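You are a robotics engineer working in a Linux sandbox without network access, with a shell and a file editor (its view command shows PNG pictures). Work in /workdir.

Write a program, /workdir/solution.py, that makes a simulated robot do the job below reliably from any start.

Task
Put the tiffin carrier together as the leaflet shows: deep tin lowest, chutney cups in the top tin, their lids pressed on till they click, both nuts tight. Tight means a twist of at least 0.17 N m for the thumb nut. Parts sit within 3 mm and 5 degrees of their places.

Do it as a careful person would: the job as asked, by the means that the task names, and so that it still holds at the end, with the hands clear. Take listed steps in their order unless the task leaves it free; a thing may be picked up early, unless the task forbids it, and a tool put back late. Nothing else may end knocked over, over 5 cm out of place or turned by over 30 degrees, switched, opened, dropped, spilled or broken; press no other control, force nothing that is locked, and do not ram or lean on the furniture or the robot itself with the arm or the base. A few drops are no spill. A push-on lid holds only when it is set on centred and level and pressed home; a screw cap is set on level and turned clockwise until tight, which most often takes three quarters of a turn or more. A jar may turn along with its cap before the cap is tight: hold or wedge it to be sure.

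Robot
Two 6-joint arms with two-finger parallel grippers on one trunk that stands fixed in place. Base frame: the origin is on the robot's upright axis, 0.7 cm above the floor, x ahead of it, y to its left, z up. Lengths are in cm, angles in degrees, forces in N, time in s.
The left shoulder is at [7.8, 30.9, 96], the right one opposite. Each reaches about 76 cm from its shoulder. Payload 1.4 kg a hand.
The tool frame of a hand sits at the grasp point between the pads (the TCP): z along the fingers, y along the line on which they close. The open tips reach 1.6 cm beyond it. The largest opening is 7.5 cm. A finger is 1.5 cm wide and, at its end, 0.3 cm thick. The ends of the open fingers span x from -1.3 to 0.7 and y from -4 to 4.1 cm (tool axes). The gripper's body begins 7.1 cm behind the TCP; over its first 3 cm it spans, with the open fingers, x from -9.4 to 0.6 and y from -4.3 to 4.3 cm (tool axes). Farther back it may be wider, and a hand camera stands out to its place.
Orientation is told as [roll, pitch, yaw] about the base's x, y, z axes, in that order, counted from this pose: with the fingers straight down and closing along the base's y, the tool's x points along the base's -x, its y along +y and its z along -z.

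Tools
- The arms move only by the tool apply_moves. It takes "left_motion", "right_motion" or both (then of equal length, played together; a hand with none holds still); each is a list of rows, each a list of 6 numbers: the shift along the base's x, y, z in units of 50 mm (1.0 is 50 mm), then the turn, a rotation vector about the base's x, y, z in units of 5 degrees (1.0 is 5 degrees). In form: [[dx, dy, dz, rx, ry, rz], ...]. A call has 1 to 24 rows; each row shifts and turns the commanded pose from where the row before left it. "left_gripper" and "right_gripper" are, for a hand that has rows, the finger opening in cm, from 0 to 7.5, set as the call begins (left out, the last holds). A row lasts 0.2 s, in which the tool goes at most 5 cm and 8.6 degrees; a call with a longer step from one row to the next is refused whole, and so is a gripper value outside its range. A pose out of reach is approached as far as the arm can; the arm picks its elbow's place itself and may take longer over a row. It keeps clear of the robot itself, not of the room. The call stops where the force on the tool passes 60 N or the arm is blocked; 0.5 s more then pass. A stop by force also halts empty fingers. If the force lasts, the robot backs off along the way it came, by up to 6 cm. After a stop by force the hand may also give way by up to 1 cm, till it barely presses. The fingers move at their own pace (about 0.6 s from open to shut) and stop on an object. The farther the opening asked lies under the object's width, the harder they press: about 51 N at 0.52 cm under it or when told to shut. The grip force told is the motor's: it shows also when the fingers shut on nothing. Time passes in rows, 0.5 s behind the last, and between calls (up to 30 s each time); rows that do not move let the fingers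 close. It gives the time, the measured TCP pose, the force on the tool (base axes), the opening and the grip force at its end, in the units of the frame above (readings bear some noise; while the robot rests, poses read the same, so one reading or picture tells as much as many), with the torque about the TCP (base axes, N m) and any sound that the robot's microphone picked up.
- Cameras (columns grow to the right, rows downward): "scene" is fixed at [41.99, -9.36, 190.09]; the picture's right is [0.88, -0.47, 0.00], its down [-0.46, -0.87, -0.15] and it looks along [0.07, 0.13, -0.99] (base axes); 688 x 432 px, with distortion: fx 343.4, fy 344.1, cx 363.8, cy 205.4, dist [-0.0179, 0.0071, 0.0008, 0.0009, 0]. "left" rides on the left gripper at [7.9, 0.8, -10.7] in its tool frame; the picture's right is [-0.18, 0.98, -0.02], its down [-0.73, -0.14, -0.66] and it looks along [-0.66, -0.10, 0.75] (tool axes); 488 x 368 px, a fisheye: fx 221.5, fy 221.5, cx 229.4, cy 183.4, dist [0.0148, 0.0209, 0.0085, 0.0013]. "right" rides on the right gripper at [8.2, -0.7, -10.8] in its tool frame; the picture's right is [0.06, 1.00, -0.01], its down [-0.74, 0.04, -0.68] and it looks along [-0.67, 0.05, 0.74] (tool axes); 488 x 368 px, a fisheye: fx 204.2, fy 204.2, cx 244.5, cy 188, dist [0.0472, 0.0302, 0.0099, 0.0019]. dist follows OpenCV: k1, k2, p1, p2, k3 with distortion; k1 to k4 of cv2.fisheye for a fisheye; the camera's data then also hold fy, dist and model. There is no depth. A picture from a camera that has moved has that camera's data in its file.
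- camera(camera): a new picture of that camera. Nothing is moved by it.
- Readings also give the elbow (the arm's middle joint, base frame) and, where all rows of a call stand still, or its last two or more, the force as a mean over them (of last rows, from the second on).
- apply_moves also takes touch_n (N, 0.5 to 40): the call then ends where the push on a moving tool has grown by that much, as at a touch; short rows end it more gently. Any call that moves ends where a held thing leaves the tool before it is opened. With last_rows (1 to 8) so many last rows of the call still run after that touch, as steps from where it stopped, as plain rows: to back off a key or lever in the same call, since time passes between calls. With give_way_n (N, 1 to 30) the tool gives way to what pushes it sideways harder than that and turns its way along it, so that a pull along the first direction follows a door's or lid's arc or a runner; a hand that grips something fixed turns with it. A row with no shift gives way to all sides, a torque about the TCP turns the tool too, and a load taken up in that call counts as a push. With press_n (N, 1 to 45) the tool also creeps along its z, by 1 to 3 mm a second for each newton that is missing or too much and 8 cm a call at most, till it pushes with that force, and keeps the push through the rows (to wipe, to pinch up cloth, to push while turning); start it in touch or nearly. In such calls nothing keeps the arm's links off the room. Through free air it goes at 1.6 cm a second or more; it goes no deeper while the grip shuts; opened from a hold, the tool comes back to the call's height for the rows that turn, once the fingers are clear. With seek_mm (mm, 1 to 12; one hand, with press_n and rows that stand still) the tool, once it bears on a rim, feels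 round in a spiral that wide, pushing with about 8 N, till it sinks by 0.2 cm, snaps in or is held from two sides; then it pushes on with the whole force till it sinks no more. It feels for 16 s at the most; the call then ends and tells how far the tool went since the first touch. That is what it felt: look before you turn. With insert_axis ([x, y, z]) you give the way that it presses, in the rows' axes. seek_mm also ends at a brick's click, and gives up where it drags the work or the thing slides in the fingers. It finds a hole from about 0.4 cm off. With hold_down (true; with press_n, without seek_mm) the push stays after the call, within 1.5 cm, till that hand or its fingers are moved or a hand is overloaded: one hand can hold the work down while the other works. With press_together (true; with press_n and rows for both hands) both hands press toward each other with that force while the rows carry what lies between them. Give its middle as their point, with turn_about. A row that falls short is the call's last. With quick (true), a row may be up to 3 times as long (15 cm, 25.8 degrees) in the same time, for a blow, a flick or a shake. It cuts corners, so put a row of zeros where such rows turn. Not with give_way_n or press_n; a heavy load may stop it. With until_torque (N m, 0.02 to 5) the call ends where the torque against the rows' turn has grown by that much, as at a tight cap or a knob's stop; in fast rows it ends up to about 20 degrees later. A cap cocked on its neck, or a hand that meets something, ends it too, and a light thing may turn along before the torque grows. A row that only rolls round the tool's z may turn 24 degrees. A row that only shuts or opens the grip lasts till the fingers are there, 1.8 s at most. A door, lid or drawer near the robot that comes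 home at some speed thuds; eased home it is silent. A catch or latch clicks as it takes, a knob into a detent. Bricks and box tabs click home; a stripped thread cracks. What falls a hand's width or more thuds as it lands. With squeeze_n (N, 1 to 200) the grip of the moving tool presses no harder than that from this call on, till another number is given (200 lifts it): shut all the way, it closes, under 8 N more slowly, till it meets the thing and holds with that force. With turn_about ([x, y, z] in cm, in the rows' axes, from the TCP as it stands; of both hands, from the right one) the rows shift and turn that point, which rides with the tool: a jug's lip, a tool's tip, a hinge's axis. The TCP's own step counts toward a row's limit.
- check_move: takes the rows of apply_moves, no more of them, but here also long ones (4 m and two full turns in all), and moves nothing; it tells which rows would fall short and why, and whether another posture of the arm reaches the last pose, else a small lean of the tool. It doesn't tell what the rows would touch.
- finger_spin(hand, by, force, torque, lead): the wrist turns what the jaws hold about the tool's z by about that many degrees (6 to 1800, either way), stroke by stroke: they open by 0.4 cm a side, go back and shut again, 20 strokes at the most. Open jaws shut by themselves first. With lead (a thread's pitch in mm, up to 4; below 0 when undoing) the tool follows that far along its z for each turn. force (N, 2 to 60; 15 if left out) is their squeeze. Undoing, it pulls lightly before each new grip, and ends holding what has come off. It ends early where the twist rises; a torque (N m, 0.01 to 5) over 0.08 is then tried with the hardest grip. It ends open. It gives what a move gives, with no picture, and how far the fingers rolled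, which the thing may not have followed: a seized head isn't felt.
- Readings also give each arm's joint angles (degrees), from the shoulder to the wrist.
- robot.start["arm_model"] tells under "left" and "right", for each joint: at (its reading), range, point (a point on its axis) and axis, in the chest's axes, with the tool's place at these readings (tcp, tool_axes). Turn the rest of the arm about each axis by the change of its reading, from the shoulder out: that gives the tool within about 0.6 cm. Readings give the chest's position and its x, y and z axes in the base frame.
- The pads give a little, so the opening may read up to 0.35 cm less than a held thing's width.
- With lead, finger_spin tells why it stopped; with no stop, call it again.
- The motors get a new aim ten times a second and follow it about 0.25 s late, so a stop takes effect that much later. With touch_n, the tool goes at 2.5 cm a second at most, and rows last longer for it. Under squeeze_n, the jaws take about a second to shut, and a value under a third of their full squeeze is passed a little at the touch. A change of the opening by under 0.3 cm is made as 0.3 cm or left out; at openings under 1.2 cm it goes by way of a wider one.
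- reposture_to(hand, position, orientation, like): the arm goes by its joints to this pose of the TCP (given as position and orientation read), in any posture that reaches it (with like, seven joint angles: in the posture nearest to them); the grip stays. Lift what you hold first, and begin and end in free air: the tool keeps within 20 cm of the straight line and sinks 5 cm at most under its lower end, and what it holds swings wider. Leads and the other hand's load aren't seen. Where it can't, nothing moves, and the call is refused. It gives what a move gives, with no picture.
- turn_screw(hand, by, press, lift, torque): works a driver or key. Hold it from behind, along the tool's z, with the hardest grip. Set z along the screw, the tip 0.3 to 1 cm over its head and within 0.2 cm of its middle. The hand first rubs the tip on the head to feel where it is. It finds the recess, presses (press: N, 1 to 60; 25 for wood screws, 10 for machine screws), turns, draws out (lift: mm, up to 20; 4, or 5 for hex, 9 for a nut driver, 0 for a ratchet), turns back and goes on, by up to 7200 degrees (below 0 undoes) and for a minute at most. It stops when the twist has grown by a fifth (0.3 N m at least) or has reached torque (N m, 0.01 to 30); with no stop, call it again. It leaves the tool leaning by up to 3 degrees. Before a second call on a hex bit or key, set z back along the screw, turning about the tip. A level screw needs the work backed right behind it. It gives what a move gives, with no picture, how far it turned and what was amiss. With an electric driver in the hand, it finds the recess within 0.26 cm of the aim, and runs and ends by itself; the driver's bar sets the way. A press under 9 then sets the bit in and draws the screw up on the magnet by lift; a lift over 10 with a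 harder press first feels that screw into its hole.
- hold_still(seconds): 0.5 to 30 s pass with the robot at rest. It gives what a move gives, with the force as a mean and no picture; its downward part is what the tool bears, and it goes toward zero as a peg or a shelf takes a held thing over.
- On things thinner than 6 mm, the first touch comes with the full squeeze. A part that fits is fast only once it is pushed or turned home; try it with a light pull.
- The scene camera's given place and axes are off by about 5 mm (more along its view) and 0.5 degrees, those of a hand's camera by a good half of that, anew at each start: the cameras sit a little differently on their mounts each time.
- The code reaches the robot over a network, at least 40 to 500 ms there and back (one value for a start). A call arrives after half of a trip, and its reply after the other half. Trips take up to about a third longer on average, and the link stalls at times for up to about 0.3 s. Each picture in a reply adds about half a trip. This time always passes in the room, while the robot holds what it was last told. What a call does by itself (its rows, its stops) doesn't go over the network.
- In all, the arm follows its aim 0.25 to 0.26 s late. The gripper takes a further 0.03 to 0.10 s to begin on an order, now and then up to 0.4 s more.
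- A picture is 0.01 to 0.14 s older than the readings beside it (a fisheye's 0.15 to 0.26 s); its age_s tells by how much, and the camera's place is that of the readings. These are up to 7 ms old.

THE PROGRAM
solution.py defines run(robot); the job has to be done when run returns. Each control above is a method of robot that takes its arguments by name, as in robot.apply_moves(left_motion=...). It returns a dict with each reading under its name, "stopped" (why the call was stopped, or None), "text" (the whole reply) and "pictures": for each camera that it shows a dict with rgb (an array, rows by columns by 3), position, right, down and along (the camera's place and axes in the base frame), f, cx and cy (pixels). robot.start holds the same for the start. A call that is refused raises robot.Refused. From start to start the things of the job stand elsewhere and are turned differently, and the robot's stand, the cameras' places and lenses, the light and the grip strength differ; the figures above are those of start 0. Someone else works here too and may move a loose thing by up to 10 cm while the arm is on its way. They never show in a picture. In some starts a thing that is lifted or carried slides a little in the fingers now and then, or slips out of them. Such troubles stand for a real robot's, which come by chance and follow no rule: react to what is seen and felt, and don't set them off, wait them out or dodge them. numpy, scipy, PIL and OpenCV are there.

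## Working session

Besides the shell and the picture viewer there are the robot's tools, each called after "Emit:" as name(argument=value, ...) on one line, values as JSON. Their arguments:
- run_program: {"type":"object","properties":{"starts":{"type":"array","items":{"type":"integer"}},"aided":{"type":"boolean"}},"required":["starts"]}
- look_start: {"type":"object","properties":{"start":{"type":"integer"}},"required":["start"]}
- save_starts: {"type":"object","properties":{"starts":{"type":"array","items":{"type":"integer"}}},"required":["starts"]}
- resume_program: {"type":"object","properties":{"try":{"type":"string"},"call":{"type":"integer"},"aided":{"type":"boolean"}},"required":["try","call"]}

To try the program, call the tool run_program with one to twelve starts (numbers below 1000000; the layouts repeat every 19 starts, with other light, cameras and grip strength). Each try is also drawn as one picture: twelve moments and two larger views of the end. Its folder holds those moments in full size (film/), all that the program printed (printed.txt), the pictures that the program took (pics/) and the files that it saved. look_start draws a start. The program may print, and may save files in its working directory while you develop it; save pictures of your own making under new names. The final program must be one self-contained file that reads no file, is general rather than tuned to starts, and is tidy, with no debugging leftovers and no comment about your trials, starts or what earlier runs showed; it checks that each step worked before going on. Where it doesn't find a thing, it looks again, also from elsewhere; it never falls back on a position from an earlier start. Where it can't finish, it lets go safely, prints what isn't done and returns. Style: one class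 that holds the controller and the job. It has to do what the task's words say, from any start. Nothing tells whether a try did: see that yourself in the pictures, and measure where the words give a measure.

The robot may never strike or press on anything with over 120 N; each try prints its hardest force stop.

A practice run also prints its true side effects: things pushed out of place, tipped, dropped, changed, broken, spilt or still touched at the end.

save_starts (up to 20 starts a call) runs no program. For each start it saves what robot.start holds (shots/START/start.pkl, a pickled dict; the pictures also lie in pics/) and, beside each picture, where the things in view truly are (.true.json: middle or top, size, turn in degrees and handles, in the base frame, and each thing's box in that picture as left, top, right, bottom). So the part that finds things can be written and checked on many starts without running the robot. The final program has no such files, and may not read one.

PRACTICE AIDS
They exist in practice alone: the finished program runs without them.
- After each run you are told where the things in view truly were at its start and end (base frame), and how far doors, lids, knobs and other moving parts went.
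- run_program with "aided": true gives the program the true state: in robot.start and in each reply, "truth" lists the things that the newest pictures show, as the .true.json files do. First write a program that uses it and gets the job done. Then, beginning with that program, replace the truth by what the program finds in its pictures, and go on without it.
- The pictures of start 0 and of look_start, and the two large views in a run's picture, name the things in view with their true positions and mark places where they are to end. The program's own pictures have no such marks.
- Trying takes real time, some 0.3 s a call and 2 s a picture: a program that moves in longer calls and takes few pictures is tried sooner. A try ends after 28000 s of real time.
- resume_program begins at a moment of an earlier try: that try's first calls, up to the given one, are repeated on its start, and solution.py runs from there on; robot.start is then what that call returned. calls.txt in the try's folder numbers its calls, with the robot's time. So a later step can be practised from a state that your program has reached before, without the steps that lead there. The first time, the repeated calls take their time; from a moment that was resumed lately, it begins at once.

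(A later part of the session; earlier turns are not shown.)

```bash
cd /workdir; wc -l src/*.py dev/tail.py; cat dev/build.sh; cat src/a_math.py src/b_shapes.py
```

```text
   191 src/a_math.py
   259 src/b_shapes.py
   163 src/c_vision.py
   312 src/d_estimate.py
   234 src/e_motion.py
    59 src/f_grasp.py
   196 src/g_survey.py
   235 src/h_handle.py
    47 src/i_press.py
   161 src/j_screw.py
    79 src/k_job.py
     4 src/z_run.py
   137 dev/tail.py
  2077 total
#!/bin/bash
# usage: build.sh [experiment file]  -> solution.py ; lib.py is always the dev library
cd /workdir
cat src/[a-y]_*.py dev/tail.py > dev/lib.py
if [ -n "$1" ]; then cat dev/lib.py "$1" > solution.py; else cat src/[a-z]_*.py > solution.py; fi
"""Put a tiffin carrier together with two arms.

One Gaussian estimate holds the arms' errors, the cameras' places and the pose of every part. Each
picture improves it by fitting the parts' outlines. Grasps and paths are planned on that estimate,
and every step is checked by eye or by feel before the next one begins.
Lengths are in cm. Angles are in degrees, except in twists, which are in radians.
"""
import itertools
import math
from functools import partial
from types import SimpleNamespace as Record

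import cv2
import numpy as np
from scipy.spatial.transform import Rotation

DEG = math.pi / 180
UP = np.array([0.0, 0.0, 1.0])
FINGERS_DOWN = np.diag([-1.0, 1.0, -1.0])


# ---------------------------------------------------------------- poses

def turn(vector):
    return cv2.Rodrigues(np.array(vector, float))[0]


def turn_vector(rotation):
    return Rotation.from_matrix(rotation).as_rotvec()


def pose(place=(0, 0, 0), rotation=None):
    result = np.eye(4)
    result[:3, 3] = place
    if rotation is not None:
        result[:3, :3] = rotation
    return result


def level(place, yaw=0.0):
    return pose(place, turn(UP * yaw * DEG))


def all_round(place, step=15):
    return [level(place, yaw) for yaw in np.arange(0, 360, step)]


def nudge(twist):
    return pose(twist[:3], turn(twist[3:6]))


def inverse(frame):
    return pose(-frame[:3, 3] @ frame[:3, :3], frame[:3, :3].T)


def carry(frame, points):
    return np.asarray(points) @ frame[:3, :3].T + frame[:3, 3]


def shifted(frame, offset):
    return pose(frame[:3, 3] + offset, frame[:3, :3])


def gap(start, end):
    """The shift and the turn, both in base axes, that lead from one pose to another."""
    return np.r_[end[:3, 3] - start[:3, 3], turn_vector(end[:3, :3] @ start[:3, :3].T)]


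def advanced(frame, step):
    return pose(frame[:3, 3] + step[:3], turn(step[3:]) @ frame[:3, :3])


def adjoint(frame):
    """Maps a twist in the frame's own axes to a twist about the base's origin."""
    rotation = frame[:3, :3]
    result = np.zeros((6, 6))
    result[:3, :3] = result[3:, 3:] = rotation
    result[:3, 3:] = np.cross(frame[:3, 3], rotation.T).T
    return result


def norm(vectors):
    return np.linalg.norm(vectors, axis=-1)


def unit(vectors):
    return vectors / (norm(vectors)[..., None] + 1e-12)


def heading(azimuth):
    azimuth = np.asarray(azimuth) * DEG
    return np.stack([np.cos(azimuth), np.sin(azimuth), 0 * azimuth], -1)


def bearing(vector):
    return math.degrees(math.atan2(vector[1], vector[0]))


def wrapped(angle, period=360):
    return (angle + period / 2) % period - period / 2


def slant(frame):
    return math.degrees(math.acos(min(1.0, max(-1.0, frame[2, 2]))))


def hand_pose(place, azimuth, tilt, lean=0.0):
    """A hand that faces the azimuth, its fingers tilted forward and leaning to the left."""
    return pose(place, turn(UP * azimuth * DEG) @ turn([lean * DEG, 0, 0])
                @ turn([0, -tilt * DEG, 0]) @ FINGERS_DOWN)


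def tip_pose(tip, azimuth, tilt, lean=0.0):
    """A hand with its fingertips at a point. A tilted finger reaches deepest with its near corner."""
    return hand_pose(tip, azimuth, tilt, lean) @ pose([-min(FINGER_BACK, 0.1 + tilt / 45), 0, -FINGERTIP[2]])


def way_out(tool):
    """The steepest way up along the pads' faces, as the shift for 1 cm of height."""
    way = UP - tool[2, 1] * tool[:3, 1]
    return way / way[2]


# ---------------------------------------------------------------- arm kinematics

def forward(arm, angles):
    """The tool's pose at these joint angles, and a point and a direction of each joint's axis."""
    frame, points, axes = np.eye(4), [], []
    for point, axis, angle in zip(arm.points, arm.axes, angles - arm.at):
        point, axis = carry(frame, point), frame[:3, :3] @ axis
        rotation = turn(axis * angle * DEG)
        frame = pose(point - rotation @ point, rotation) @ frame
        points.append(point)
        axes.append(axis)
    return frame @ arm.tool_at, np.array(points), np.array(axes)


def measure_links(arm):
    """Reads the link lengths off the arm's model, in a posture that lays them all in one plane."""
    tool, points, axes = forward(arm, np.array([0.0, 0, 90, 90, 90, 0]))
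    forearm = points[3] - points[2]
    arm.foot, arm.shoulder, arm.mirror = points[0], points[1], np.sign(axes[0, 2])
    arm.upper, arm.lower = norm(points[2] - points[1]), norm(forearm)
    arm.crook = math.atan2(forearm[2], forearm[0])
    arm.drop = points[3, 2] - points[4, 2]
    arm.wrist = carry(inverse(tool), [points[5, 0], points[5, 1], points[4, 2]])


def joint_angles(arm, tool):
    """The joint angles for a tool pose, and how many degrees the elbow is from stretching out."""
    wrist = carry(tool, arm.wrist)
    swing = bearing(wrist - arm.foot)
    local = turn(UP * -swing * DEG) @ tool[:3, :3]
    pitch = math.atan2(local[0, 2], local[2, 2]) % (2 * math.pi)
    yaw = math.asin(min(1.0, max(-1.0, local[1, 2])))
    out = norm((wrist - arm.foot)[:2]) - (arm.shoulder - arm.foot)[0] - arm.drop * math.sin(pitch)
    rise = wrist[2] - arm.shoulder[2] - arm.drop * math.cos(pitch)
    cosine = (out ** 2 + rise ** 2 - arm.upper ** 2 - arm.lower ** 2) / (2 * arm.upper * arm.lower)
    bend = math.acos(min(1.0, max(-1.0, cosine)))
    lift = math.atan2(out, rise) - math.atan2(arm.lower * math.sin(bend), arm.upper + arm.lower * math.cos(bend))
    hinge = np.array([math.cos(pitch), 0, -math.sin(pitch)])
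    roll = math.atan2(-hinge @ local[:, 1], hinge @ local[:, 0])
    elbow = bend + arm.crook
    angles = np.array([swing * DEG * arm.mirror, lift, elbow, pitch - lift - elbow,
                       math.pi / 2 - yaw * arm.mirror, roll * arm.mirror]) / DEG
    return angles, bend / DEG - 18 - 500 * max(0.0, cosine - 1)


def lead(arm, angles, force, point):
    """How far the command has to lead the soft arm for it to exert this force at a point."""
    tool, points, axes = forward(arm, angles)
    torques = np.sum(np.cross(point - points, force) * axes, 1) / 100
    return gap(tool, forward(arm, angles + torques / STIFFNESS / DEG)[0])


def strain(step):
    """A lead of the command, as a share of the most that is asked of an arm."""
    return max(norm(step[:3]) / 21.5, norm(step[3:]) / DEG / 37)


def error_terms(angles, tool, points, axes):
    """What each joint's error may consist of: an offset, a wave over its turn, and sag."""
    weight = np.cross((tool[:3, 3] + points[5]) / 2 - points, -UP) / 50
    return np.hstack([np.diag(term) for term in (np.ones(6), np.sin(angles * DEG), np.cos(angles * DEG),
                                                 np.sum(weight * axes, 1))])


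STIFFNESS = np.array([80, 80, 80, 10, 10, 10])  # of the joints, in N m a radian
ERROR_SPREADS = [0.1, 0.2, 0.2, 2.5, 0.8, 2.0] + 2 * [0.15, 0.2, 0.15, 0.2, 0.7, 0.2] + [0, 0.4, 0.4, 1.6, 1.0, 0]


# ---------------------------------------------------------------- shapes of the parts and of the hand

SPAN = 6.95  # from the carrier's axis to a rod
TINS = ('deep tin', 'shallow tin', 'top tin')
KIT = ('frame', 'top tin', 'tiffin lid', 'deep tin', 'shallow tin', 'handle') + 3 * ('cup lid',) + 3 * ('cup',) + 2 * ('nut',)
HEIGHT = {'frame': 16.0, 'deep tin': 5.6, 'shallow tin': 3.85, 'top tin': 5.0, 'tiffin lid': 2.48,
          'handle': 4.93, 'cup': 3.1, 'cup lid': 0.87, 'nut': 1.35}
# How high each part sits on the finished carrier.
STACK = {'deep tin': 0.95, 'shallow tin': 6.17, 'top tin': 9.67, 'tiffin lid': 14.1, 'handle': 14.87, 'nut': 15.2}
FRAME = Record(disc=5.8, top=1.27, rod=0.275, tab=1.14, tab_end=8.0, tab_top=0.3)
TIN = Record(rim=5.86, mouth=5.62, wall=5.6, band=1.2, floor=0.7, floor_edge=5.55, lug_drop=0.81, lug=0.81, hole=0.37)
SEAT = Record(out=2.9, inner=2.03, outer=2.25, top=1.12)
LID = Record(rim=5.84, top=0.78, dish=4.33, dish_top=0.72, lug_top=0.77, knob=0.9)
HANDLE = Record(tab_top=0.32, half=1.01, hole=0.35, post=3.45, post_half=0.72, bar=0.68, bar_level=4.22)
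CUP = Record(rim=1.95, mouth=1.78, wall=1.9)
CAP = Record(rim=2.13, foot=2.13, rest=2.58)
NUT = Record(head=1.22, neck=0.5, boss=0.65, hole=0.33, rest=15.7)
# The points by which a part is lined up: the holes for the rods, or else its middle.
MARKS = {kind: np.array([[SPAN, 0, z], [-SPAN, 0, z]]) for kind, z in (
    *((tin, HEIGHT[tin] - TIN.lug_drop) for tin in TINS), ('tiffin lid', LID.lug_top), ('handle', HANDLE.tab_top))}
MARKS.update({kind: np.zeros((1, 3)) for kind in ('cup', 'cup lid', 'nut')})
# How wide a part is where it is held, and how hard it is squeezed.
GRIPS = {**dict.fromkeys(TINS, (0.27, 200)), 'frame': (0.5, 200), 'tiffin lid': (1.9, 200), 'handle': (1.5, 200),
         'cup': (0.45, 15), 'cup lid': (4.1, 14), 'nut': (2.4, 25)}
TILTS = (0, 10, 18, 25, 31, 37, 43, 49, 54)  # by which the fingers may point forward
NUT_OPENING = 3.9
PITCH = 0.1
FREE_TURNS = 4.0  # that a nut makes before it can meet the handle
STROKE_STEP = 3
# Twists as the arm feels them, in N m. They include its friction, and leave a margin over the 0.17 asked for.
SNUG, TIGHT = 0.18, 0.35
HAND_GAP = 4.0  # between the two hands
RELEASE = 0.7  # by how much the fingers open to let go
# Cross-sections of a finger, as its z, its thickness and the x of its far edge.
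FINGER = np.array([(1.55, 0.2, -0.55), (-1.4, 0.66, -2.9), (-5.13, 2.22, -5.9), (-6.4, 2.38, -7.0)])
FINGER_BACK = 0.74
FINGERTIP = np.array([0.3, 0, 1.55])


def arc(centre, radius, step, sign=0, middle=0.0, half=180.0):
    """Points and tangents of a level arc. Sign 1 tells that its inside is brighter, -1 its outside."""
    count = max(4, round(2 * half * DEG * round(radius, 1) / step))
    out = heading(middle + half * ((2 * np.arange(count) + 1) / count - 1))
    return np.asarray(centre) + radius * out, np.cross(UP, out), sign, 1.0


def line(start, end, step):
    start, run = np.array(start, float), np.subtract(end, start)
    count = max(2, round(round(float(norm(run)), 1) / step))
    return start + np.outer((np.arange(count) + 0.5) / count, run), np.tile(unit(run), (count, 1)), 0, 1.0


def flanks(start, end, radius, eye, step):
    """The two lines that bound a cylinder, seen from the eye."""
    start, end = np.array(start, float), np.array(end, float)
    axis = unit(end - start)
    sight = eye - start - axis * ((eye - start) @ axis)
    near = min(0.9, radius / norm(sight))
    offsets = [radius * unit(near * unit(sight) + side * math.sqrt(1 - near ** 2) * np.cross(axis, unit(sight)))
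               for side in (1, -1)]
    return [line(start + offset, end + offset, step) for offset in offsets]


def faint(edges, trust=0.35):
    """Marks edges that often fail to show, as where steel mirrors what lies around it."""
    return [(*edge[:3], trust) for edge in edges]


def seat_places():
    return SEAT.out * heading([30, 150, 270])


def outline(kind, eye, step):
    """The edges that a part may show to an eye, in the part's own axes."""
    facing, top = bearing(eye), HEIGHT[kind]

    def rim(radius, z, sign=0):
        return arc([0, 0, z], radius, step, sign)

    def brim(outer, inner):
        """A bright ring, which from afar shows as a single edge."""
        if step > 0.42:
            return [arc([0, 0, top], (3 * outer + inner) / 4, step / 2)]
        return [rim(outer, top, 1), rim(inner, top, -1)]

    def foot(radius, z, half=60):
        return arc([0, 0, z], radius, step, 0, facing, half)

    def wall(radius, low, high):
        return flanks([0, 0, low], [0, 0, high], radius, eye, step)

    def lugs(z, radius, hole, half=115):
        return [edge for side in (1, -1) for edge in (
            arc([side * SPAN, 0, z], radius, 0.6 * step, 0, 90 - 90 * side, half),
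            arc([side * SPAN, 0, z], hole, 0.6 * step))]

    if kind == 'frame':
        edges = [rim(FRAME.disc, FRAME.top)] + faint([foot(FRAME.disc, 0, 50)])
        for side in (1, -1):
            x, z = side * SPAN, FRAME.tab_top
            edges += flanks([x, 0, 1.2], [x, 0, 12], FRAME.rod, eye, 1.5 * step)
            edges += flanks([x, 0, 12], [x, 0, top - 0.1], FRAME.rod, eye, 0.7 * step)
            edges += [arc([x, 0, top], 0.8 * FRAME.rod, step, 0, bearing([x, 0, 0] - eye), 40),
                      line([side * FRAME.tab_end, -0.6, z], [side * FRAME.tab_end, 0.6, z], step)]
            edges += [line([side * 6, y, z], [side * 7.5, y, z], step) for y in (FRAME.tab, -FRAME.tab)]
        return edges
    if kind in TINS:
        edges = brim(TIN.rim, TIN.mouth) + lugs(top - TIN.lug_drop, TIN.lug, TIN.hole)
        edges += faint([foot(TIN.rim, top - TIN.band, 55), arc([0, 0, TIN.floor], TIN.floor_edge, 2 * step)], 0.2)
        edges += faint([foot(TIN.wall, 0, 55)] + wall(TIN.wall, 0.4, top - TIN.band - 0.2))
        if kind == 'top tin':
            edges += faint([arc(seat + z * UP, radius, step, sign, bearing(eye - seat) + side, 85)
                            for seat in seat_places() for radius, z, sign, side in (
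                                (SEAT.inner, SEAT.top, 1, 0), (SEAT.outer, TIN.floor, -1, 0),
                                (SEAT.inner, TIN.floor, 1, 180), (SEAT.outer, SEAT.top, -1, 180))])
        return edges
    if kind == 'tiffin lid':
        return ([rim(LID.rim, LID.top), rim(LID.dish, LID.dish_top), rim(LID.knob, top)]
                + wall(LID.knob, 1.5, top - 0.15) + lugs(LID.lug_top, TIN.lug, TIN.hole))
    if kind == 'handle':
        z = HANDLE.tab_top
        edges = lugs(z, HANDLE.half, HANDLE.hole, 90)
        edges += flanks([-3.2, 0, HANDLE.bar_level], [3.2, 0, HANDLE.bar_level], HANDLE.bar, eye, step)
        for side, flank in itertools.product((1, -1), repeat=2):
            x, y = side * HANDLE.post, flank * HANDLE.post_half
            edges += [line([side * 3.7, flank * HANDLE.half, z], [side * 6.3, flank * HANDLE.half, z], step),
                      line([x, y, 0.5], [x, y, top - 0.2], step), line([x, 0, top], [x, y, top], step)]
        return edges
    if kind == 'cup':
        return brim(CUP.rim, CUP.mouth) + faint([foot(CUP.wall, 0)] + wall(CUP.wall, 0.2, top - 0.3), 0.6)
    if kind == 'cup lid':
        return [rim(CAP.rim, top), foot(CAP.foot, 0, 70)] + wall(CAP.foot, 0.1, top - 0.1)
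    return [rim(NUT.head, top), foot(NUT.head, NUT.neck, 70), rim(NUT.hole, top)] + wall(NUT.head, NUT.neck, top)


def hallmark(kind):
    """The level edges by which a part is first noticed from above: its rim, or the handle's bar."""
    edges = outline(kind, 1000 * UP, 0.1)
    return edges[4:6] if kind == 'handle' else edges[:1]


def solids(kind):
    """A part as upright tubes: x, y, inner radius, outer radius, lowest z and highest z."""
    top = HEIGHT[kind]

    def pair(x, *tube):
        return [(x, 0, *tube), (-x, 0, *tube)]

    if kind == 'frame':
        tubes = [(0, 0, 0, 5.7, 0, 1.0)] + pair(SPAN, 0, FRAME.rod, 0, top) + pair(SPAN, 0, 1.05, 0, 0.25)
    elif kind in TINS:
        tubes = [(0, 0, 5.5, 5.6, 0, top - 0.03), (0, 0, 5.6, 5.78, top - 1, top - 0.03), (0, 0, 0, 5.5, 0, 0.55)]
        tubes += pair(SPAN, 0.4, 0.75, top - 1, top - 0.85)
    elif kind == 'tiffin lid':
        tubes = [(0, 0, 0, 5.7, 0, 0.65), (0, 0, 0, 0.8, 0.65, top - 0.05)] + pair(SPAN, 0.4, 0.75, 0.6, 0.72)
    elif kind == 'handle':
        tubes = [(x, 0, 0, 0.55, 3.7, 4.75) for x in np.linspace(-3, 3, 9)]
        tubes += [(x, y, 0, 0.15, 0, 4.8) for x in (3.45, -3.45) for y in (-0.5, -0.25, 0, 0.25, 0.5)]
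        tubes += pair(4.5, 0, 0.9, 0, 0.25) + pair(5.7, 0, 0.9, 0, 0.25) + pair(SPAN, 0.4, 0.9, 0, 0.25)
    elif kind == 'cup':
        tubes = [(0, 0, 1.8, 1.87, 0, top - 0.03), (0, 0, 0, 1.8, 0, 0.1)]
    elif kind == 'cup lid':
        tubes = [(0, 0, 0, 2.08, 0, top - 0.05)]
    else:
        tubes = [(0, 0, 0, 1.17, NUT.neck, top - 0.03), (0, 0, 0, NUT.boss, 0, NUT.neck)]
    return np.array(tubes, float)


def skin(x, y, _, outer, low, high):
    """Points all over the outside of a tube."""
    return np.vstack([arc([x, y, z], outer, 0.6)[0] for z in np.linspace(low, high, 1 + round(high - low))])


SOLIDS = {kind: solids(kind) for kind in HEIGHT}
SKINS = {kind: [skin(*tube) for tube in tubes] for kind, tubes in SOLIDS.items()}
RADIUS = {kind: np.max(norm(tubes[:, :2]) + tubes[:, 3]) for kind, tubes in SOLIDS.items()}


def hidden(points, eye, tubes):
    """Which points lie behind the tubes, seen from the eye."""
    sight = (eye - points)[:, None]
    start = points[:, None, :2] - tubes[:, :2]
    skip = 0.2 / norm(sight)
    inner, outer, low, high = tubes[:, 2:].T
    square, along = np.sum(sight[..., :2] ** 2, -1) + 1e-9, np.sum(start * sight[..., :2], -1)
    root = along ** 2 - square * (np.sum(start ** 2, -1) - outer ** 2)
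    result = False
    for side in (1, -1):
        reach = (side * np.sqrt(root.clip(0)) - along) / square
        z = points[:, 2:] + reach * sight[..., 2]
        result = result | (root > 0) & (reach > skip) & (reach < 1) & (z > low) & (z < high)
    reach = (high - points[:, 2:]) / (sight[..., 2] + 1e-9)
    radius = norm(start + reach[..., None] * sight[..., :2])
    return np.any(result | (reach > skip) & (reach < 1) & (radius >= inner) & (radius < outer), 1)


def distance_to(points, tubes):
    """How far each point is from the nearest tube."""
    inner, outer, low, high = tubes[:, 2:].T
    radius = np.hypot(points[:, :1] - tubes[:, 0], points[:, 1:2] - tubes[:, 1])
    sideways = np.maximum(radius - outer, inner - radius).clip(0)
    upright = np.maximum(points[:, 2:] - high, low - points[:, 2:]).clip(0)
    return np.hypot(sideways, upright).min(1)


def obstacle(frame, tubes):
    """Tubes at a pose, with a ball around them."""
    low, high = tubes[:, 4].min(), tubes[:, 5].max()
    radius = math.hypot((high - low) / 2, np.max(norm(tubes[:, :2]) + tubes[:, 3]))
    return inverse(frame), tubes, carry(frame, (low + high) / 2 * UP), radius


def finger_outline(width, eye):
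    """The fingers' edges as their own camera sees them, in the tool's axes."""
    edges = []
    for side in (1, -1):
        back = [[FINGER_BACK, side * (width / 2 + y), z] for y, z in ((0.22, 1.05), (0.66, -1.4), (2.22, -5.13))]
        edges += [line(start, end, 0.25) for start, end in zip(back, back[1:])]
        edges.append(line([FINGER_BACK, side * width / 2, 1.3], [FINGER_BACK, side * (width / 2 + 0.15), 1.3], 1))
        if width > 3.5 and width / 2 - side * eye[1] > 1:
            edges.append(line([-1.2, side * (width / 2 - 0.05), 0.43], [-4.9, side * (width / 2 + 0.17), -3.63], 0.3))
    return edges


def hand_blocks(width, mount):
    """The hand as blocks in the tool's axes, each given by its corners, indexed along its three sides."""
    def box(xs, ys, zs):
        return np.array(list(itertools.product(xs, ys, zs)), float).reshape(2, 2, 2, 3)

    blocks = [np.array([[[[x, side * (width / 2 + y), z] for y in (0, thick)] for x in (FINGER_BACK, far)]
                        for z, thick, far in sections])
              for side in (1, -1) for sections in zip(FINGER, FINGER[1:])]
    blocks += [box((-9.4, 0.7), (-4.4, 4.4), (-6.6, -10)), box((-7.6, -1.2), (-3.2, 3.2), (-10, -20)),
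               box((-9.5, 0.7), (-5.2, 5.2), (-18, -30))]
    camera = carry(mount, box((-1.3, 1.3), (-1.3, 1.3), (-2.4, 0.2)))
    stalk = box((0, 1), (-0.5, 0.5), (-0.5, 0.5))
    stalk[0] += [-1.5, 0, -12.2]
    stalk[1] += camera.mean((0, 1, 2)) - [1, 0, 0]
    return blocks + [camera, stalk]


def hand_tubes(width, mount):
    """The hand and its wrist, more roughly, as tubes along the tool's z."""
    tubes = [(x, side * (width / 2 + y), 0, radius, low, high) for side in (1, -1) for x, y, radius, low, high in (
        (-0.3, 0.1, 0.9, -1, 1.6), (-1.2, 0.3, 1.7, -3.5, -1), (-2.5, 0.6, 3.0, -6.6, -3.5))]
    x, y, z = mount[:3, 3]
    return np.array(tubes + [(-4.4, 0, 0, 6.0, -10, -6.6), (-4.4, 0, 0, 4.0, -14, -10), (-4.4, 0, 0, 6.5, -28, -14),
                             (x + 0.7, y, 0, 1.8, z - 2.5, z + 1), (x / 2, y, 0, x / 2, z - 2, z - 0.5)])


def block_surface(corners, spacing):
    """Points on the faces of a block."""
    counts = [2 + int(norm(np.diff(corners, axis=axis)).max() / spacing) for axis in range(3)]
    weights = [np.linspace([1, 0], [0, 1], count) for count in counts]
    outside = np.ones(counts, bool)
    outside[1:-1, 1:-1, 1:-1] = False
    return np.einsum('ai,bj,ck,ijkd->abcd', *weights, corners)[outside]
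```

```bash
cd /workdir; cat src/c_vision.py
```

```text
# ---------------------------------------------------------------- pictures

def open_view(picture):
    """A picture with its lens, and the maps that the outline fits work on."""
    rgb = np.asarray(picture['rgb'])
    view = Record(rgb=rgb, fisheye=picture.get('model') == 'fisheye', dist=picture['dist'],
                  focal=np.array([picture['f'], picture['fy']]), centre=np.array([picture['cx'], picture['cy']]),
                  smooth=cv2.GaussianBlur(rgb.astype(np.float32), (0, 0), 0.7))
    axes = np.array([picture['right'], picture['down'], picture['along']]).T
    view.given = pose(picture['position'], Rotation.from_matrix(axes).as_matrix())
    unlit = cv2.morphologyEx((rgb.max(2) < 6).astype(np.uint8), cv2.MORPH_OPEN, np.ones((5, 5)))
    glare = cv2.erode((rgb.min(2) > 240).astype(np.uint8), np.ones((7, 7)))
    view.lit = cv2.dilate(unlit, np.ones((7, 7))) + glare == 0
    view.lit[:3] = view.lit[-3:] = view.lit[:, :3] = view.lit[:, -3:] = False
    across, down = (cv2.Sobel(view.smooth, cv2.CV_32F, *order) / 8 for order in ((1, 0), (0, 1)))
    slopes = np.stack([norm(across * math.cos(a) + down * math.sin(a)) for a in np.arange(8) * math.pi / 8])
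    slopes = slopes / (slopes.max(0) + 6)
    view.slopes = np.stack([cv2.GaussianBlur(layer, (0, 0), 1.0) for layer in slopes ** 3 - np.mean(slopes ** 3, 0)])
    return view


def project(view, points):
    """Pixels of points given in the camera's axes."""
    k = view.dist
    if view.fisheye:
        radius = np.hypot(points[..., 0], points[..., 1]) + 1e-9
        angle = np.arctan2(radius, points[..., 2]).clip(0, 1.6)
        square = angle ** 2
        scale = angle * (1 + square * (k[0] + square * (k[1] + square * (k[2] + square * k[3])))) / radius
        return points[..., :2] * scale[..., None] * view.focal + view.centre
    x, y = (np.clip(points[..., axis] / np.maximum(points[..., 2], 1e-3), -3, 3) for axis in (0, 1))
    square = x * x + y * y
    scale = 1 + square * (k[0] + square * (k[1] + square * k[4]))
    return np.stack([x * scale + 2 * k[2] * x * y + k[3] * (square + 2 * x * x),
                     y * scale + 2 * k[3] * x * y + k[2] * (square + 2 * y * y)], -1) * view.focal + view.centre


def lookup(layer, pixels):
    index = np.rint(pixels).astype(int)
    return layer[index[..., 1].clip(0, layer.shape[0] - 1), index[..., 0].clip(0, layer.shape[1] - 1)]


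def sample(image, pixels):
    pixels = pixels.astype(np.float32)
    return cv2.remap(image, pixels[..., 0], pixels[..., 1], cv2.INTER_LINEAR, borderMode=cv2.BORDER_REPLICATE)


def cover(view, mask, points):
    """Marks the hull of these points, given in the camera's axes."""
    points = points[points[:, 2] > -0.1 * norm(points)]
    if len(points) > 2:
        cv2.fillConvexPoly(mask, cv2.convexHull(np.rint(project(view, points)).astype(np.int32)), 1)


def bundle(edges):
    """Edges as arrays over all their points. The ends are the points out at the rods, which tell a part's yaw."""
    points, tangents, signs, trust = zip(*edges)
    curves = np.repeat(np.arange(len(edges)), [len(curve) for curve in points])
    points = np.vstack(points)
    return Record(points=points, tangents=np.vstack(tangents), curves=curves, signs=np.array(signs)[curves],
                  trust=np.array(trust)[curves], ends=norm(points[:, :2]) > 6.05)


def subset(edges, keep):
    return Record(**{name: values[keep] for name, values in vars(edges).items()})


def trace(view, frame, scale, edges):
    """Pixels and normals of an outline, and how the pixels move with the part's twist and size."""
    points = carry(frame, scale * edges.points)
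    pixels = project(view, points)
    by_shift = np.stack([project(view, points + 0.01 * axis) - pixels for axis in frame[:3, :3].T], -1) / 0.01
    lever = edges.points[:, None]
    motion = np.concatenate([by_shift, np.cross(scale * lever, by_shift), np.sum(by_shift * lever, -1)[..., None]], -1)
    return pixels, unit(np.einsum('nij,nj->ni', by_shift, edges.tangents))[:, ::-1] * [1, -1], motion


def nearest_edges(view, pixels, normals, signs, reach):
    """For each outline point, how far along its normal the picture has an edge, and how clear that is."""
    steps = np.arange(-reach - 1, reach + 1.01, 0.5)
    across = pixels[:, None] + steps[:, None] * normals[:, None]
    along = normals[:, None, ::-1] * [1, -1]
    before, middle, after = (sample(view.smooth, across + side * along) for side in (-1, 0, 1))
    profile = (before + middle + after) / 3
    rise = (profile[:, 3:-1] - profile[:, 1:-3]) / 1.7
    slope = norm(rise) * np.where(rise.sum(-1) * signs[:, None] >= 0, 1, 0.35)
    peaks = np.zeros_like(slope)
    peaks[:, 1:-1] = slope[:, 1:-1] * (slope[:, 1:-1] >= slope[:, :-2]) * (slope[:, 1:-1] > slope[:, 2:])
    peaks *= peaks > 0.55 * norm(after - before)[:, 2:-2]
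    steps = steps[2:-2]
    best = np.argmax(np.sqrt(peaks) * np.exp(-(steps / reach) ** 2), 1).clip(1, len(steps) - 2)
    rows = np.arange(len(best))
    left, top, right = (slope[rows, best + side] for side in (-1, 0, 1))
    offset = steps[best] + 0.5 * np.clip(0.5 * (left - right) / np.minimum(left - 2 * top + right, -1e-6), -1, 1)
    return offset, np.clip((peaks[rows, best] - 3) / 9, 0, 1) * lookup(view.clear, pixels)


def search(view, pixels, normals, motion, weights, prior):
    """The change of pose and size, among those the prior allows, that puts an outline on the most edges."""
    values, vectors = np.linalg.eigh(prior)
    root = vectors * np.sqrt(values.clip(0))
    some = np.searchsorted(np.cumsum(weights), np.linspace(0.004, 0.996, min(len(pixels), 120)) * weights.sum())
    pixels, motion = pixels[some], motion[some] @ root
    layers = np.rint(np.arctan2(normals[some, 1], normals[some, 0]) / (math.pi / 8)).astype(int) % 8
    sizes, axes = np.linalg.eigh(np.einsum('nij,nik->jk', motion, motion) / len(some))
    sizes = np.sqrt(sizes.clip(1e-9))
    if sizes.max() < 1.2:
        return np.zeros(len(prior))
    random, guesses = np.random.default_rng(0), np.zeros((1, len(prior)))
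    spread = 1.3 * (sizes > 0.5)
    for count, width in ((int(np.clip(40 * sizes[-1] * sizes[-2], 1000, 8000)), 2.0), (2000, 1.0), (1000, 0.5), (500, 0)):
        guesses = np.resize(guesses, (count, len(prior))) + spread * random.normal(size=(count, len(prior))) @ axes.T
        moved = np.rint(pixels + (guesses @ motion.reshape(-1, len(prior)).T).reshape(count, -1, 2)).astype(int)
        x, y = moved[..., 0].clip(0, view.lit.shape[1] - 1), moved[..., 1].clip(0, view.lit.shape[0] - 1)
        score = np.mean(view.slopes[layers, y, x] * view.clear[y, x], 1) - 0.002 * np.sum(guesses ** 2, 1)
        guesses = guesses[np.argsort(-score)[:count // 100]]
        spread = np.minimum(0.5, width / sizes) * (sizes > 0.5)
    return root @ guesses[0]


def fit(view, frame, scale, visible, prior):
    """Fits an outline to the picture. `visible` gives the edges to be seen at a pose; `prior` is the
    covariance of the part's twist against the camera and of its size. Returns the change found, the
    picture's information on it, and the share of the outline that the picture bears out."""
    change, moved = np.zeros(7), math.inf
    for searches in range(3):
        edges = visible(frame @ nudge(change))
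        if len(edges.points) < 12:
            return None
        if moved > 6 and searches < 2:
            pixels, normals, motion = trace(view, frame @ nudge(change), scale + change[6], edges)
            better = search(view, pixels - motion @ change, normals, motion, edges.trust * (1 + 2 * edges.ends), prior)
            change, moved = better, norm(motion @ (better - change)).mean()
        else:
            break
    member = np.eye(edges.curves.max() + 1)[edges.curves]
    # A whole edge may seem displaced by glare or by an error of the model.
    slack = 0.3 ** 2 + (0.025 * view.focal[0] / norm(frame[:3, 3])) ** 2
    used = np.ones(len(member))
    for reach in (3.5, 2.5, 2.0, 2.0):
        pixels, normals, motion = trace(view, frame @ nudge(change), scale + change[6], edges)
        offset, clarity = nearest_edges(view, pixels, normals, edges.signs, reach)
        slope = np.einsum('ni,nij->nj', normals, motion)
        target, miss = offset + slope @ change, offset
        for width in np.linspace(reach, reach / 3, 4):
            weight = used * clarity / (1 + (miss / width) ** 2) ** 2 / 0.6 ** 2
            weighted = slope.T * weight
            shared, total = weighted @ member, weight @ member + 1 / slack
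            information = weighted @ slope - shared / total @ shared.T
            evidence = weighted @ target - shared / total @ (weight * target @ member)
            change = prior @ np.linalg.solve(np.eye(7) + information @ prior, evidence)
            miss = target - slope @ change
            miss -= 0.5 * member @ (weight * miss @ member / total)
        agreement = clarity * np.exp(-0.5 * (miss / 0.8) ** 2)
        if reach == 2.0:
            used = (agreement @ member / (member.sum(0) + 1) > 0.22)[edges.curves]
            used &= ~edges.ends | (agreement @ edges.ends > 0.35 * edges.ends.sum())
    weights = edges.trust * (1 + edges.ends)
    return Record(change=change, information=information, evidence=evidence, weight=weights.sum(),
                  share=agreement @ weights / weights.sum(), pixels=pixels, agreement=agreement, edges=edges,
                  surprise=change @ np.linalg.solve(np.eye(7) + information @ prior, evidence))
```

```bash
cd /workdir; cat src/d_estimate.py
```

```text
def spreads(across, up, lean, yaw):
    """Standard deviations of a twist, from cm and degrees."""
    return np.array([across, across, up, lean * DEG, lean * DEG, yaw * DEG])


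DRIFT = spreads(0.05, 0.05, 0.12, 0.1)
# How far a part may have moved since it was last seen, from little to much.
SLID = [spreads(0.03, 0, 0, 0.2), spreads(0.3, 0, 0, 2.5), spreads(1.2, 0, 0, 8)]
STIRRED = [spreads(0.03, 0.03, 0.3, 0.2), spreads(0.2, 0.2, 2, 2), spreads(0.6, 0.6, 7, 6)]

TUMBLED = STIRRED + [spreads(0.6, 0.6, 16, 10)]
# Until it is known what a picture shows, no single fit is trusted more than this.
ROUGH = np.diag(np.r_[spreads(0.2, 0.3, 2.5, 2), 0.02] ** 2)

WORK_LEVEL = 74.0  # where the search for the table top begins
BOARD = 0.8  # thickness of the boards on the table
REACH = 76.0
# Where the left hand looks at the table from: x, y, azimuth and tilt. The right hand mirrors it.
OUTLOOKS = ((35, 42, 20, 5), (50, 44, 15, 20), (56, 26, -5, 20), (49, 6, -25, 15), (38, 12, -15, 5))
CELL = 0.25
GRID = np.stack(np.meshgrid(np.arange(18, 86, CELL), np.arange(-68, 72, CELL), 0, indexing='ij'), -1)[:, :, 0]


def on_grid(layer, points):
    return lookup(layer, ((points - GRID[0, 0]) / CELL)[..., 1::-1])


def likeness(flat, edges, yaws):
    """For each cell of a picture laid flat, how well level edges fit around it, at the best of the yaws."""
    along_y, along_x = (cv2.Sobel(flat, cv2.CV_32F, *order) / 8 for order in ((1, 0), (0, 1)))
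    field = np.sum((along_x + 1j * along_y) ** 2, -1) / (np.sum(along_x ** 2 + along_y ** 2, -1) + 80)
    half, scores = int(norm(edges.points[:, :2]).max() / CELL) + 3, []
    for yaw in yaws:
        rotation, kernel = turn(UP * yaw * DEG), np.zeros((2 * half + 1, 2 * half + 1), np.complex64)
        cells = np.rint(edges.points @ rotation.T / CELL).astype(int) + half
        np.add.at(kernel, (cells[:, 0], cells[:, 1]), -(edges.tangents @ rotation.T @ [1, 1j, 0]) ** 2 / len(cells))
        scores.append(sum(cv2.filter2D(part(field).astype(np.float32), -1, part(kernel)) for part in (np.real, np.imag)))
    return np.max(scores, 0)


class Trouble(Exception):
    """A step went wrong."""


class OutOfReach(Trouble):
    """The carrier stands too far away for a step."""


class TiffinAssembler:
    """The robot's controller, its knowledge of the table, and the job."""

    def __init__(self, robot):
        self.robot = robot
        self.mean, self.covariance = np.zeros(0), np.zeros((0, 0))
        self.size = self.unknowns([0.03])
        self.scene_error = self.unknowns(spreads(0.5, 0.8, 0.5, 0.5))
        self.left, self.right = self.arms = [self.make_arm(name, robot.start) for name in ('left', 'right')]
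        self.kit = [Record(key=key, kind=kind, parent=None, local=np.eye(4), ids=self.unknowns(np.zeros(6)),
                           seat=None, fast=False, turned=0.0) for key, kind in enumerate(KIT)]
        self.parts = []  # those of the kit whose place is known
        self.frame = self.kit[0]
        self.rested = True
        self.clicks = 0
        self.table = WORK_LEVEL
        self.wood = np.zeros(GRID.shape[:2])  # 1 on a board, -1 on the bare table
        self.inland = np.full(GRID.shape[:2], 9.0)  # how far each cell is from the table's edge

    def make_arm(self, name, start):
        model, chest = start['arm_model'][name], np.array(start['chest position'])
        turning = [0, 1, 3, 4, 5, 6]
        arm = Record(name=name, kind='arm', turning=turning, load=None, opening=start[name + '_width'],
                     at=np.array(model['at'])[turning], limits=np.array(model['range'])[turning],
                     points=np.array(model['point'])[turning] + chest, axes=unit(np.array(model['axis'])[turning]),
                     tool_at=pose(model['tcp'] + chest, Rotation.from_matrix(np.transpose(model['tool_axes'])).as_matrix()),
                     joint_error=self.unknowns(ERROR_SPREADS), foot_error=self.unknowns(spreads(0.9, 0.4, 0.5, 0.5)),
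                     tool_error=self.unknowns(spreads(0.1, 0.1, 0.25, 0.25)), drift=self.unknowns(DRIFT),
                     mount_error=self.unknowns(spreads(0.2, 0.25, 0.3, 0.3)))
        measure_links(arm)
        arm.angles = arm.at
        self.read_arm(arm, start)
        arm.aim, arm.astray, arm.way_back = arm.reading, False, None
        arm.mount = inverse(arm.reading) @ open_view(start['pictures'][name]).given
        arm.surfaces = {}
        return arm

    def other(self, arm):
        return self.right if arm is self.left else self.left

    # ------------------------------------------------------------ the estimate

    def unknowns(self, deviations):
        known = len(self.mean)
        ids = known + np.arange(len(deviations))
        self.mean = np.pad(self.mean, (0, len(ids)))
        self.covariance = np.pad(self.covariance, (0, len(ids)))
        self.covariance[ids, ids] = np.square(deviations)
        return ids

    @property
    def scale(self):
        return 1 + self.mean[self.size[0]]

    def true_tool(self, arm, angles, reading):
        """Where the tool truly is at these readings, and how its twist depends on the unknowns."""
        nominal, points, axes = forward(arm, angles)
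        terms = error_terms(angles, nominal, points, axes)
        bent = forward(arm, angles + terms @ self.mean[arm.joint_error])[0]
        foot = pose(arm.shoulder)
        tool = (foot @ nudge(self.mean[arm.foot_error]) @ inverse(foot) @ bent @ inverse(nominal) @ reading
                @ nudge(self.mean[arm.tool_error] + self.mean[arm.drift]))
        slope = np.zeros((6, len(self.mean)))
        slope[:, arm.joint_error] = np.vstack([np.cross(points, axes).T, axes.T]) @ terms * DEG
        slope[:, arm.foot_error] = adjoint(foot)
        slope[:, arm.tool_error] = slope[:, arm.drift] = adjoint(tool)
        return tool, slope

    def locate(self, thing):
        """The pose of an arm's tool or of a part, and how its twist depends on the unknowns."""
        if thing is None:
            return np.eye(4), np.zeros((6, len(self.mean)))
        if thing.kind == 'arm':
            return self.true_tool(thing, thing.angles, thing.reading)
        frame, slope = self.locate(thing.parent)
        frame = frame @ thing.local
        slope[:, thing.ids] = adjoint(frame)
        return frame, slope

    def where(self, thing):
        if thing is None or thing.kind == 'arm':
            return self.locate(thing)[0]
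        return self.where(thing.parent) @ thing.local

    def locate_camera(self, view):
        if view.arm is None:
            frame, slope, ids = view.given, np.zeros((6, len(self.mean))), self.scene_error
        else:
            frame, slope = self.true_tool(view.arm, view.angles, view.reading)
            frame, ids = frame @ view.arm.mount, view.arm.mount_error
        frame = frame @ nudge(self.mean[ids])
        slope[:, ids] = adjoint(frame)
        return frame, slope

    def doubt(self, part, against=None):
        """The covariance of a part's twist, in its own axes, against another thing."""
        frame, slope = self.locate(part)
        slope = adjoint(inverse(frame)) @ (slope - self.locate(against)[1])
        return slope @ self.covariance @ slope.T

    def family(self, part):
        """A part and all that rides on it."""
        return [each for each in self.kit if each is part or each.parent is part]

    def forget(self, part):
        self.parts = [each for each in self.parts if each not in self.family(part)]

    def put(self, part, parent, local, deviations):
        """Forgets what was known of a part's pose and starts from this one."""
        part.parent, part.local = parent, local
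        self.covariance[part.ids] = 0
        self.covariance[:, part.ids] = 0
        self.loosen(part, deviations)

    def loosen(self, part, deviations):
        self.covariance[part.ids, part.ids] += np.square(deviations)

    def attach(self, part, parent):
        """From now on the part rides with this parent."""
        (frame, slope), (holder, holder_slope) = self.locate(part), self.locate(parent)
        change = np.eye(len(self.mean))
        change[part.ids] = adjoint(inverse(frame)) @ (slope - holder_slope)
        self.covariance = change @ self.covariance @ change.T
        part.parent, part.local = parent, inverse(holder) @ frame

    def snapshot(self):
        return self.mean.copy(), self.covariance.copy(), [part.local for part in self.kit]

    def restore(self, snapshot):
        self.mean, self.covariance = snapshot[0].copy(), snapshot[1].copy()
        for part, local in zip(self.kit, snapshot[2]):
            part.local = local

    def absorb(self, slope, noise, information, evidence):
        """Takes in evidence on the quantities slope @ unknowns + noise."""
        link = self.covariance @ slope.T
        gain = link @ np.linalg.inv(np.eye(len(slope)) + information @ (slope @ link + noise))
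        self.mean = self.mean + gain @ evidence
        covariance = self.covariance - gain @ information @ link.T
        self.covariance = (covariance + covariance.T) / 2
        for part in self.parts:
            part.local = part.local @ nudge(self.mean[part.ids])
            self.mean[part.ids] = 0

    def assume(self, part, against, wanted, deviations):
        """Takes in that a part has this pose against another thing, within the deviations."""
        (frame, slope), (holder, holder_slope) = self.locate(part), self.locate(against)
        off = inverse(frame) @ holder @ wanted
        information = np.diag(1 / np.square(deviations))
        self.absorb(adjoint(inverse(frame)) @ (slope - holder_slope), 0, information,
                    information @ np.r_[off[:3, 3], turn_vector(off[:3, :3])])

    # ------------------------------------------------------------ looking

    def take_picture(self, arm=None):
        """A picture from an arm's camera or from the scene camera, with the robot's own depth in it."""
        if not self.rested:
            self.send(self.left, [], rest=1)
        name = arm.name if arm else 'scene'
        view = open_view(self.robot.camera(camera=name)['pictures'][name])
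        view.arm = arm
        if arm:
            arm.reading = view.given @ inverse(arm.mount)
            view.angles, view.reading = arm.angles, arm.reading
        self.mask_robot(view)
        return view

    def mask_robot(self, view):
        to_camera = inverse(self.locate_camera(view)[0])
        view.depth = np.full(view.lit.shape, np.inf)
        for arm in self.arms:
            blocks = [carry(self.where(arm), block_surface(block, 2.0)) for block in hand_blocks(arm.width, arm.mount)]
            if arm is view.arm:
                blocks = blocks[:-2]
            else:
                joints = forward(arm, arm.angles)[1]
                corners = 4.2 * np.array(list(itertools.product((1, -1), repeat=3)))
                blocks += [np.vstack([joints[a] + corners, joints[b] + corners]) for a, b in ((1, 2), (2, 3), (3, 4))]
            for block in blocks:
                points, mask = carry(to_camera, block), np.zeros(view.lit.shape, np.uint8)
                cover(view, mask, points)
                mask = cv2.dilate(mask, np.ones((5, 5))) > 0
                view.depth[mask] = np.minimum(view.depth[mask], norm(points).min())

    def fit_fingers(self, view):
        """Finds how the camera sits on the hand."""
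        (tool, slope), (camera, camera_slope) = self.locate(view.arm), self.locate_camera(view)
        frame = inverse(camera) @ tool
        slope = np.vstack([adjoint(inverse(tool)) @ (slope - camera_slope), np.zeros(len(self.mean))])
        edges = bundle(finger_outline(view.arm.width, inverse(frame)[:3, 3]))
        noise = np.diag(np.r_[spreads(0.04, 0.04, 0.1, 0.1), 0] ** 2)
        view.clear = view.lit
        found = fit(view, frame, 1.0, lambda _: edges, slope @ self.covariance @ slope.T + noise)
        if found.share > 0.45:
            self.absorb(slope, noise, found.information, found.evidence)

    def visible_edges(self, view, camera, kind, frame, others):
        """The edges of a part at this pose in the camera's axes that nothing hides."""
        eye = inverse(frame)[:3, 3] / self.scale
        edges = bundle(outline(kind, eye, np.clip(3 * norm(eye) / view.focal[0], 0.15, 0.6)))
        edges = subset(edges, lookup(view.clear, project(view, carry(frame, self.scale * edges.points))))
        keep = ~hidden(edges.points, eye, SOLIDS[kind])
        for other, place in others:
            to_other = inverse(place) @ camera
            if norm(to_other[:3, 3]) < norm(frame[:3, 3]) + 20:
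                keep &= ~hidden(carry(to_other @ frame, self.scale * edges.points) / self.scale,
                                to_other[:3, 3] / self.scale, SOLIDS[other.kind])
        return subset(edges, keep)

    def match(self, view, part):
        """Fits a part's outline in a picture, without changing the estimate."""
        (frame, slope), (camera, camera_slope) = self.locate(part), self.locate_camera(view)
        slope = np.vstack([adjoint(inverse(frame)) @ (slope - camera_slope), np.eye(len(self.mean))[self.size]])
        frame = inverse(camera) @ frame
        distance = norm(frame[:3, 3])
        noise = np.diag(np.r_[spreads(0.001 * distance, 0.001 * distance, 0.1, 0.05), 0.003] ** 2)
        view.clear = view.lit & (view.depth > distance + 2)
        others = [(other, self.where(other)) for other in self.parts if other is not part]
        found = fit(view, frame, self.scale, lambda at: self.visible_edges(view, camera, part.kind, at, others),
                    slope @ self.covariance @ slope.T + noise)
        if found:
            found.slope, found.noise = slope, noise
        return found

    def study(self, views, parts, distrust=0):
        """Improves the estimate by the parts' outlines. Tells what share of them the pictures bore out,
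        and how much of them there was to be seen."""
        borne, weight = 0.0, 10.0
        for view in views:
            eye = self.locate_camera(view)[0][:3, 3]
            for part in sorted(parts, key=lambda part: norm(self.where(part)[:3, 3] - eye) / RADIUS[part.kind]):
                found = self.match(view, part)
                if found:
                    good = found.weight > 15 and found.share > 0.32 and found.surprise < 30
                    if good:
                        self.absorb(found.slope, found.noise + distrust, found.information, found.evidence)
                    borne += found.weight * found.share * (1.0 if good else 0.7)
                    weight += found.weight
        return borne / weight, weight - 10

    def follow(self, part, views, slacks):
        """Finds a part that may have moved, with all that rides on it. The least of the slacks that explains
        the pictures counts. Returns whether it was found, or None if it is out of sight."""
        before = best = self.snapshot()
        best_share = 0.0
        for slack in slacks:
            self.restore(before)
            self.loosen(part, slack)
            share, weight = self.study(views, self.family(part))
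            if weight < 20 and slack is slacks[0]:
                return None
            if share > max(0.26, 1.1 * best_share + 3 / (weight + 1)):
                best, best_share = self.snapshot(), share
            if share > 0.72:
                break
        self.restore(best)
        return best_share > 0

    def look(self, arms, but=None):
        """Pictures from the arms' cameras, tied in by the parts that lie on the table."""
        views = [self.take_picture(arm) for arm in arms]
        self.study(views, [part for part in self.parts if part.parent is None and part not in (self.frame, but)])
        return views
```

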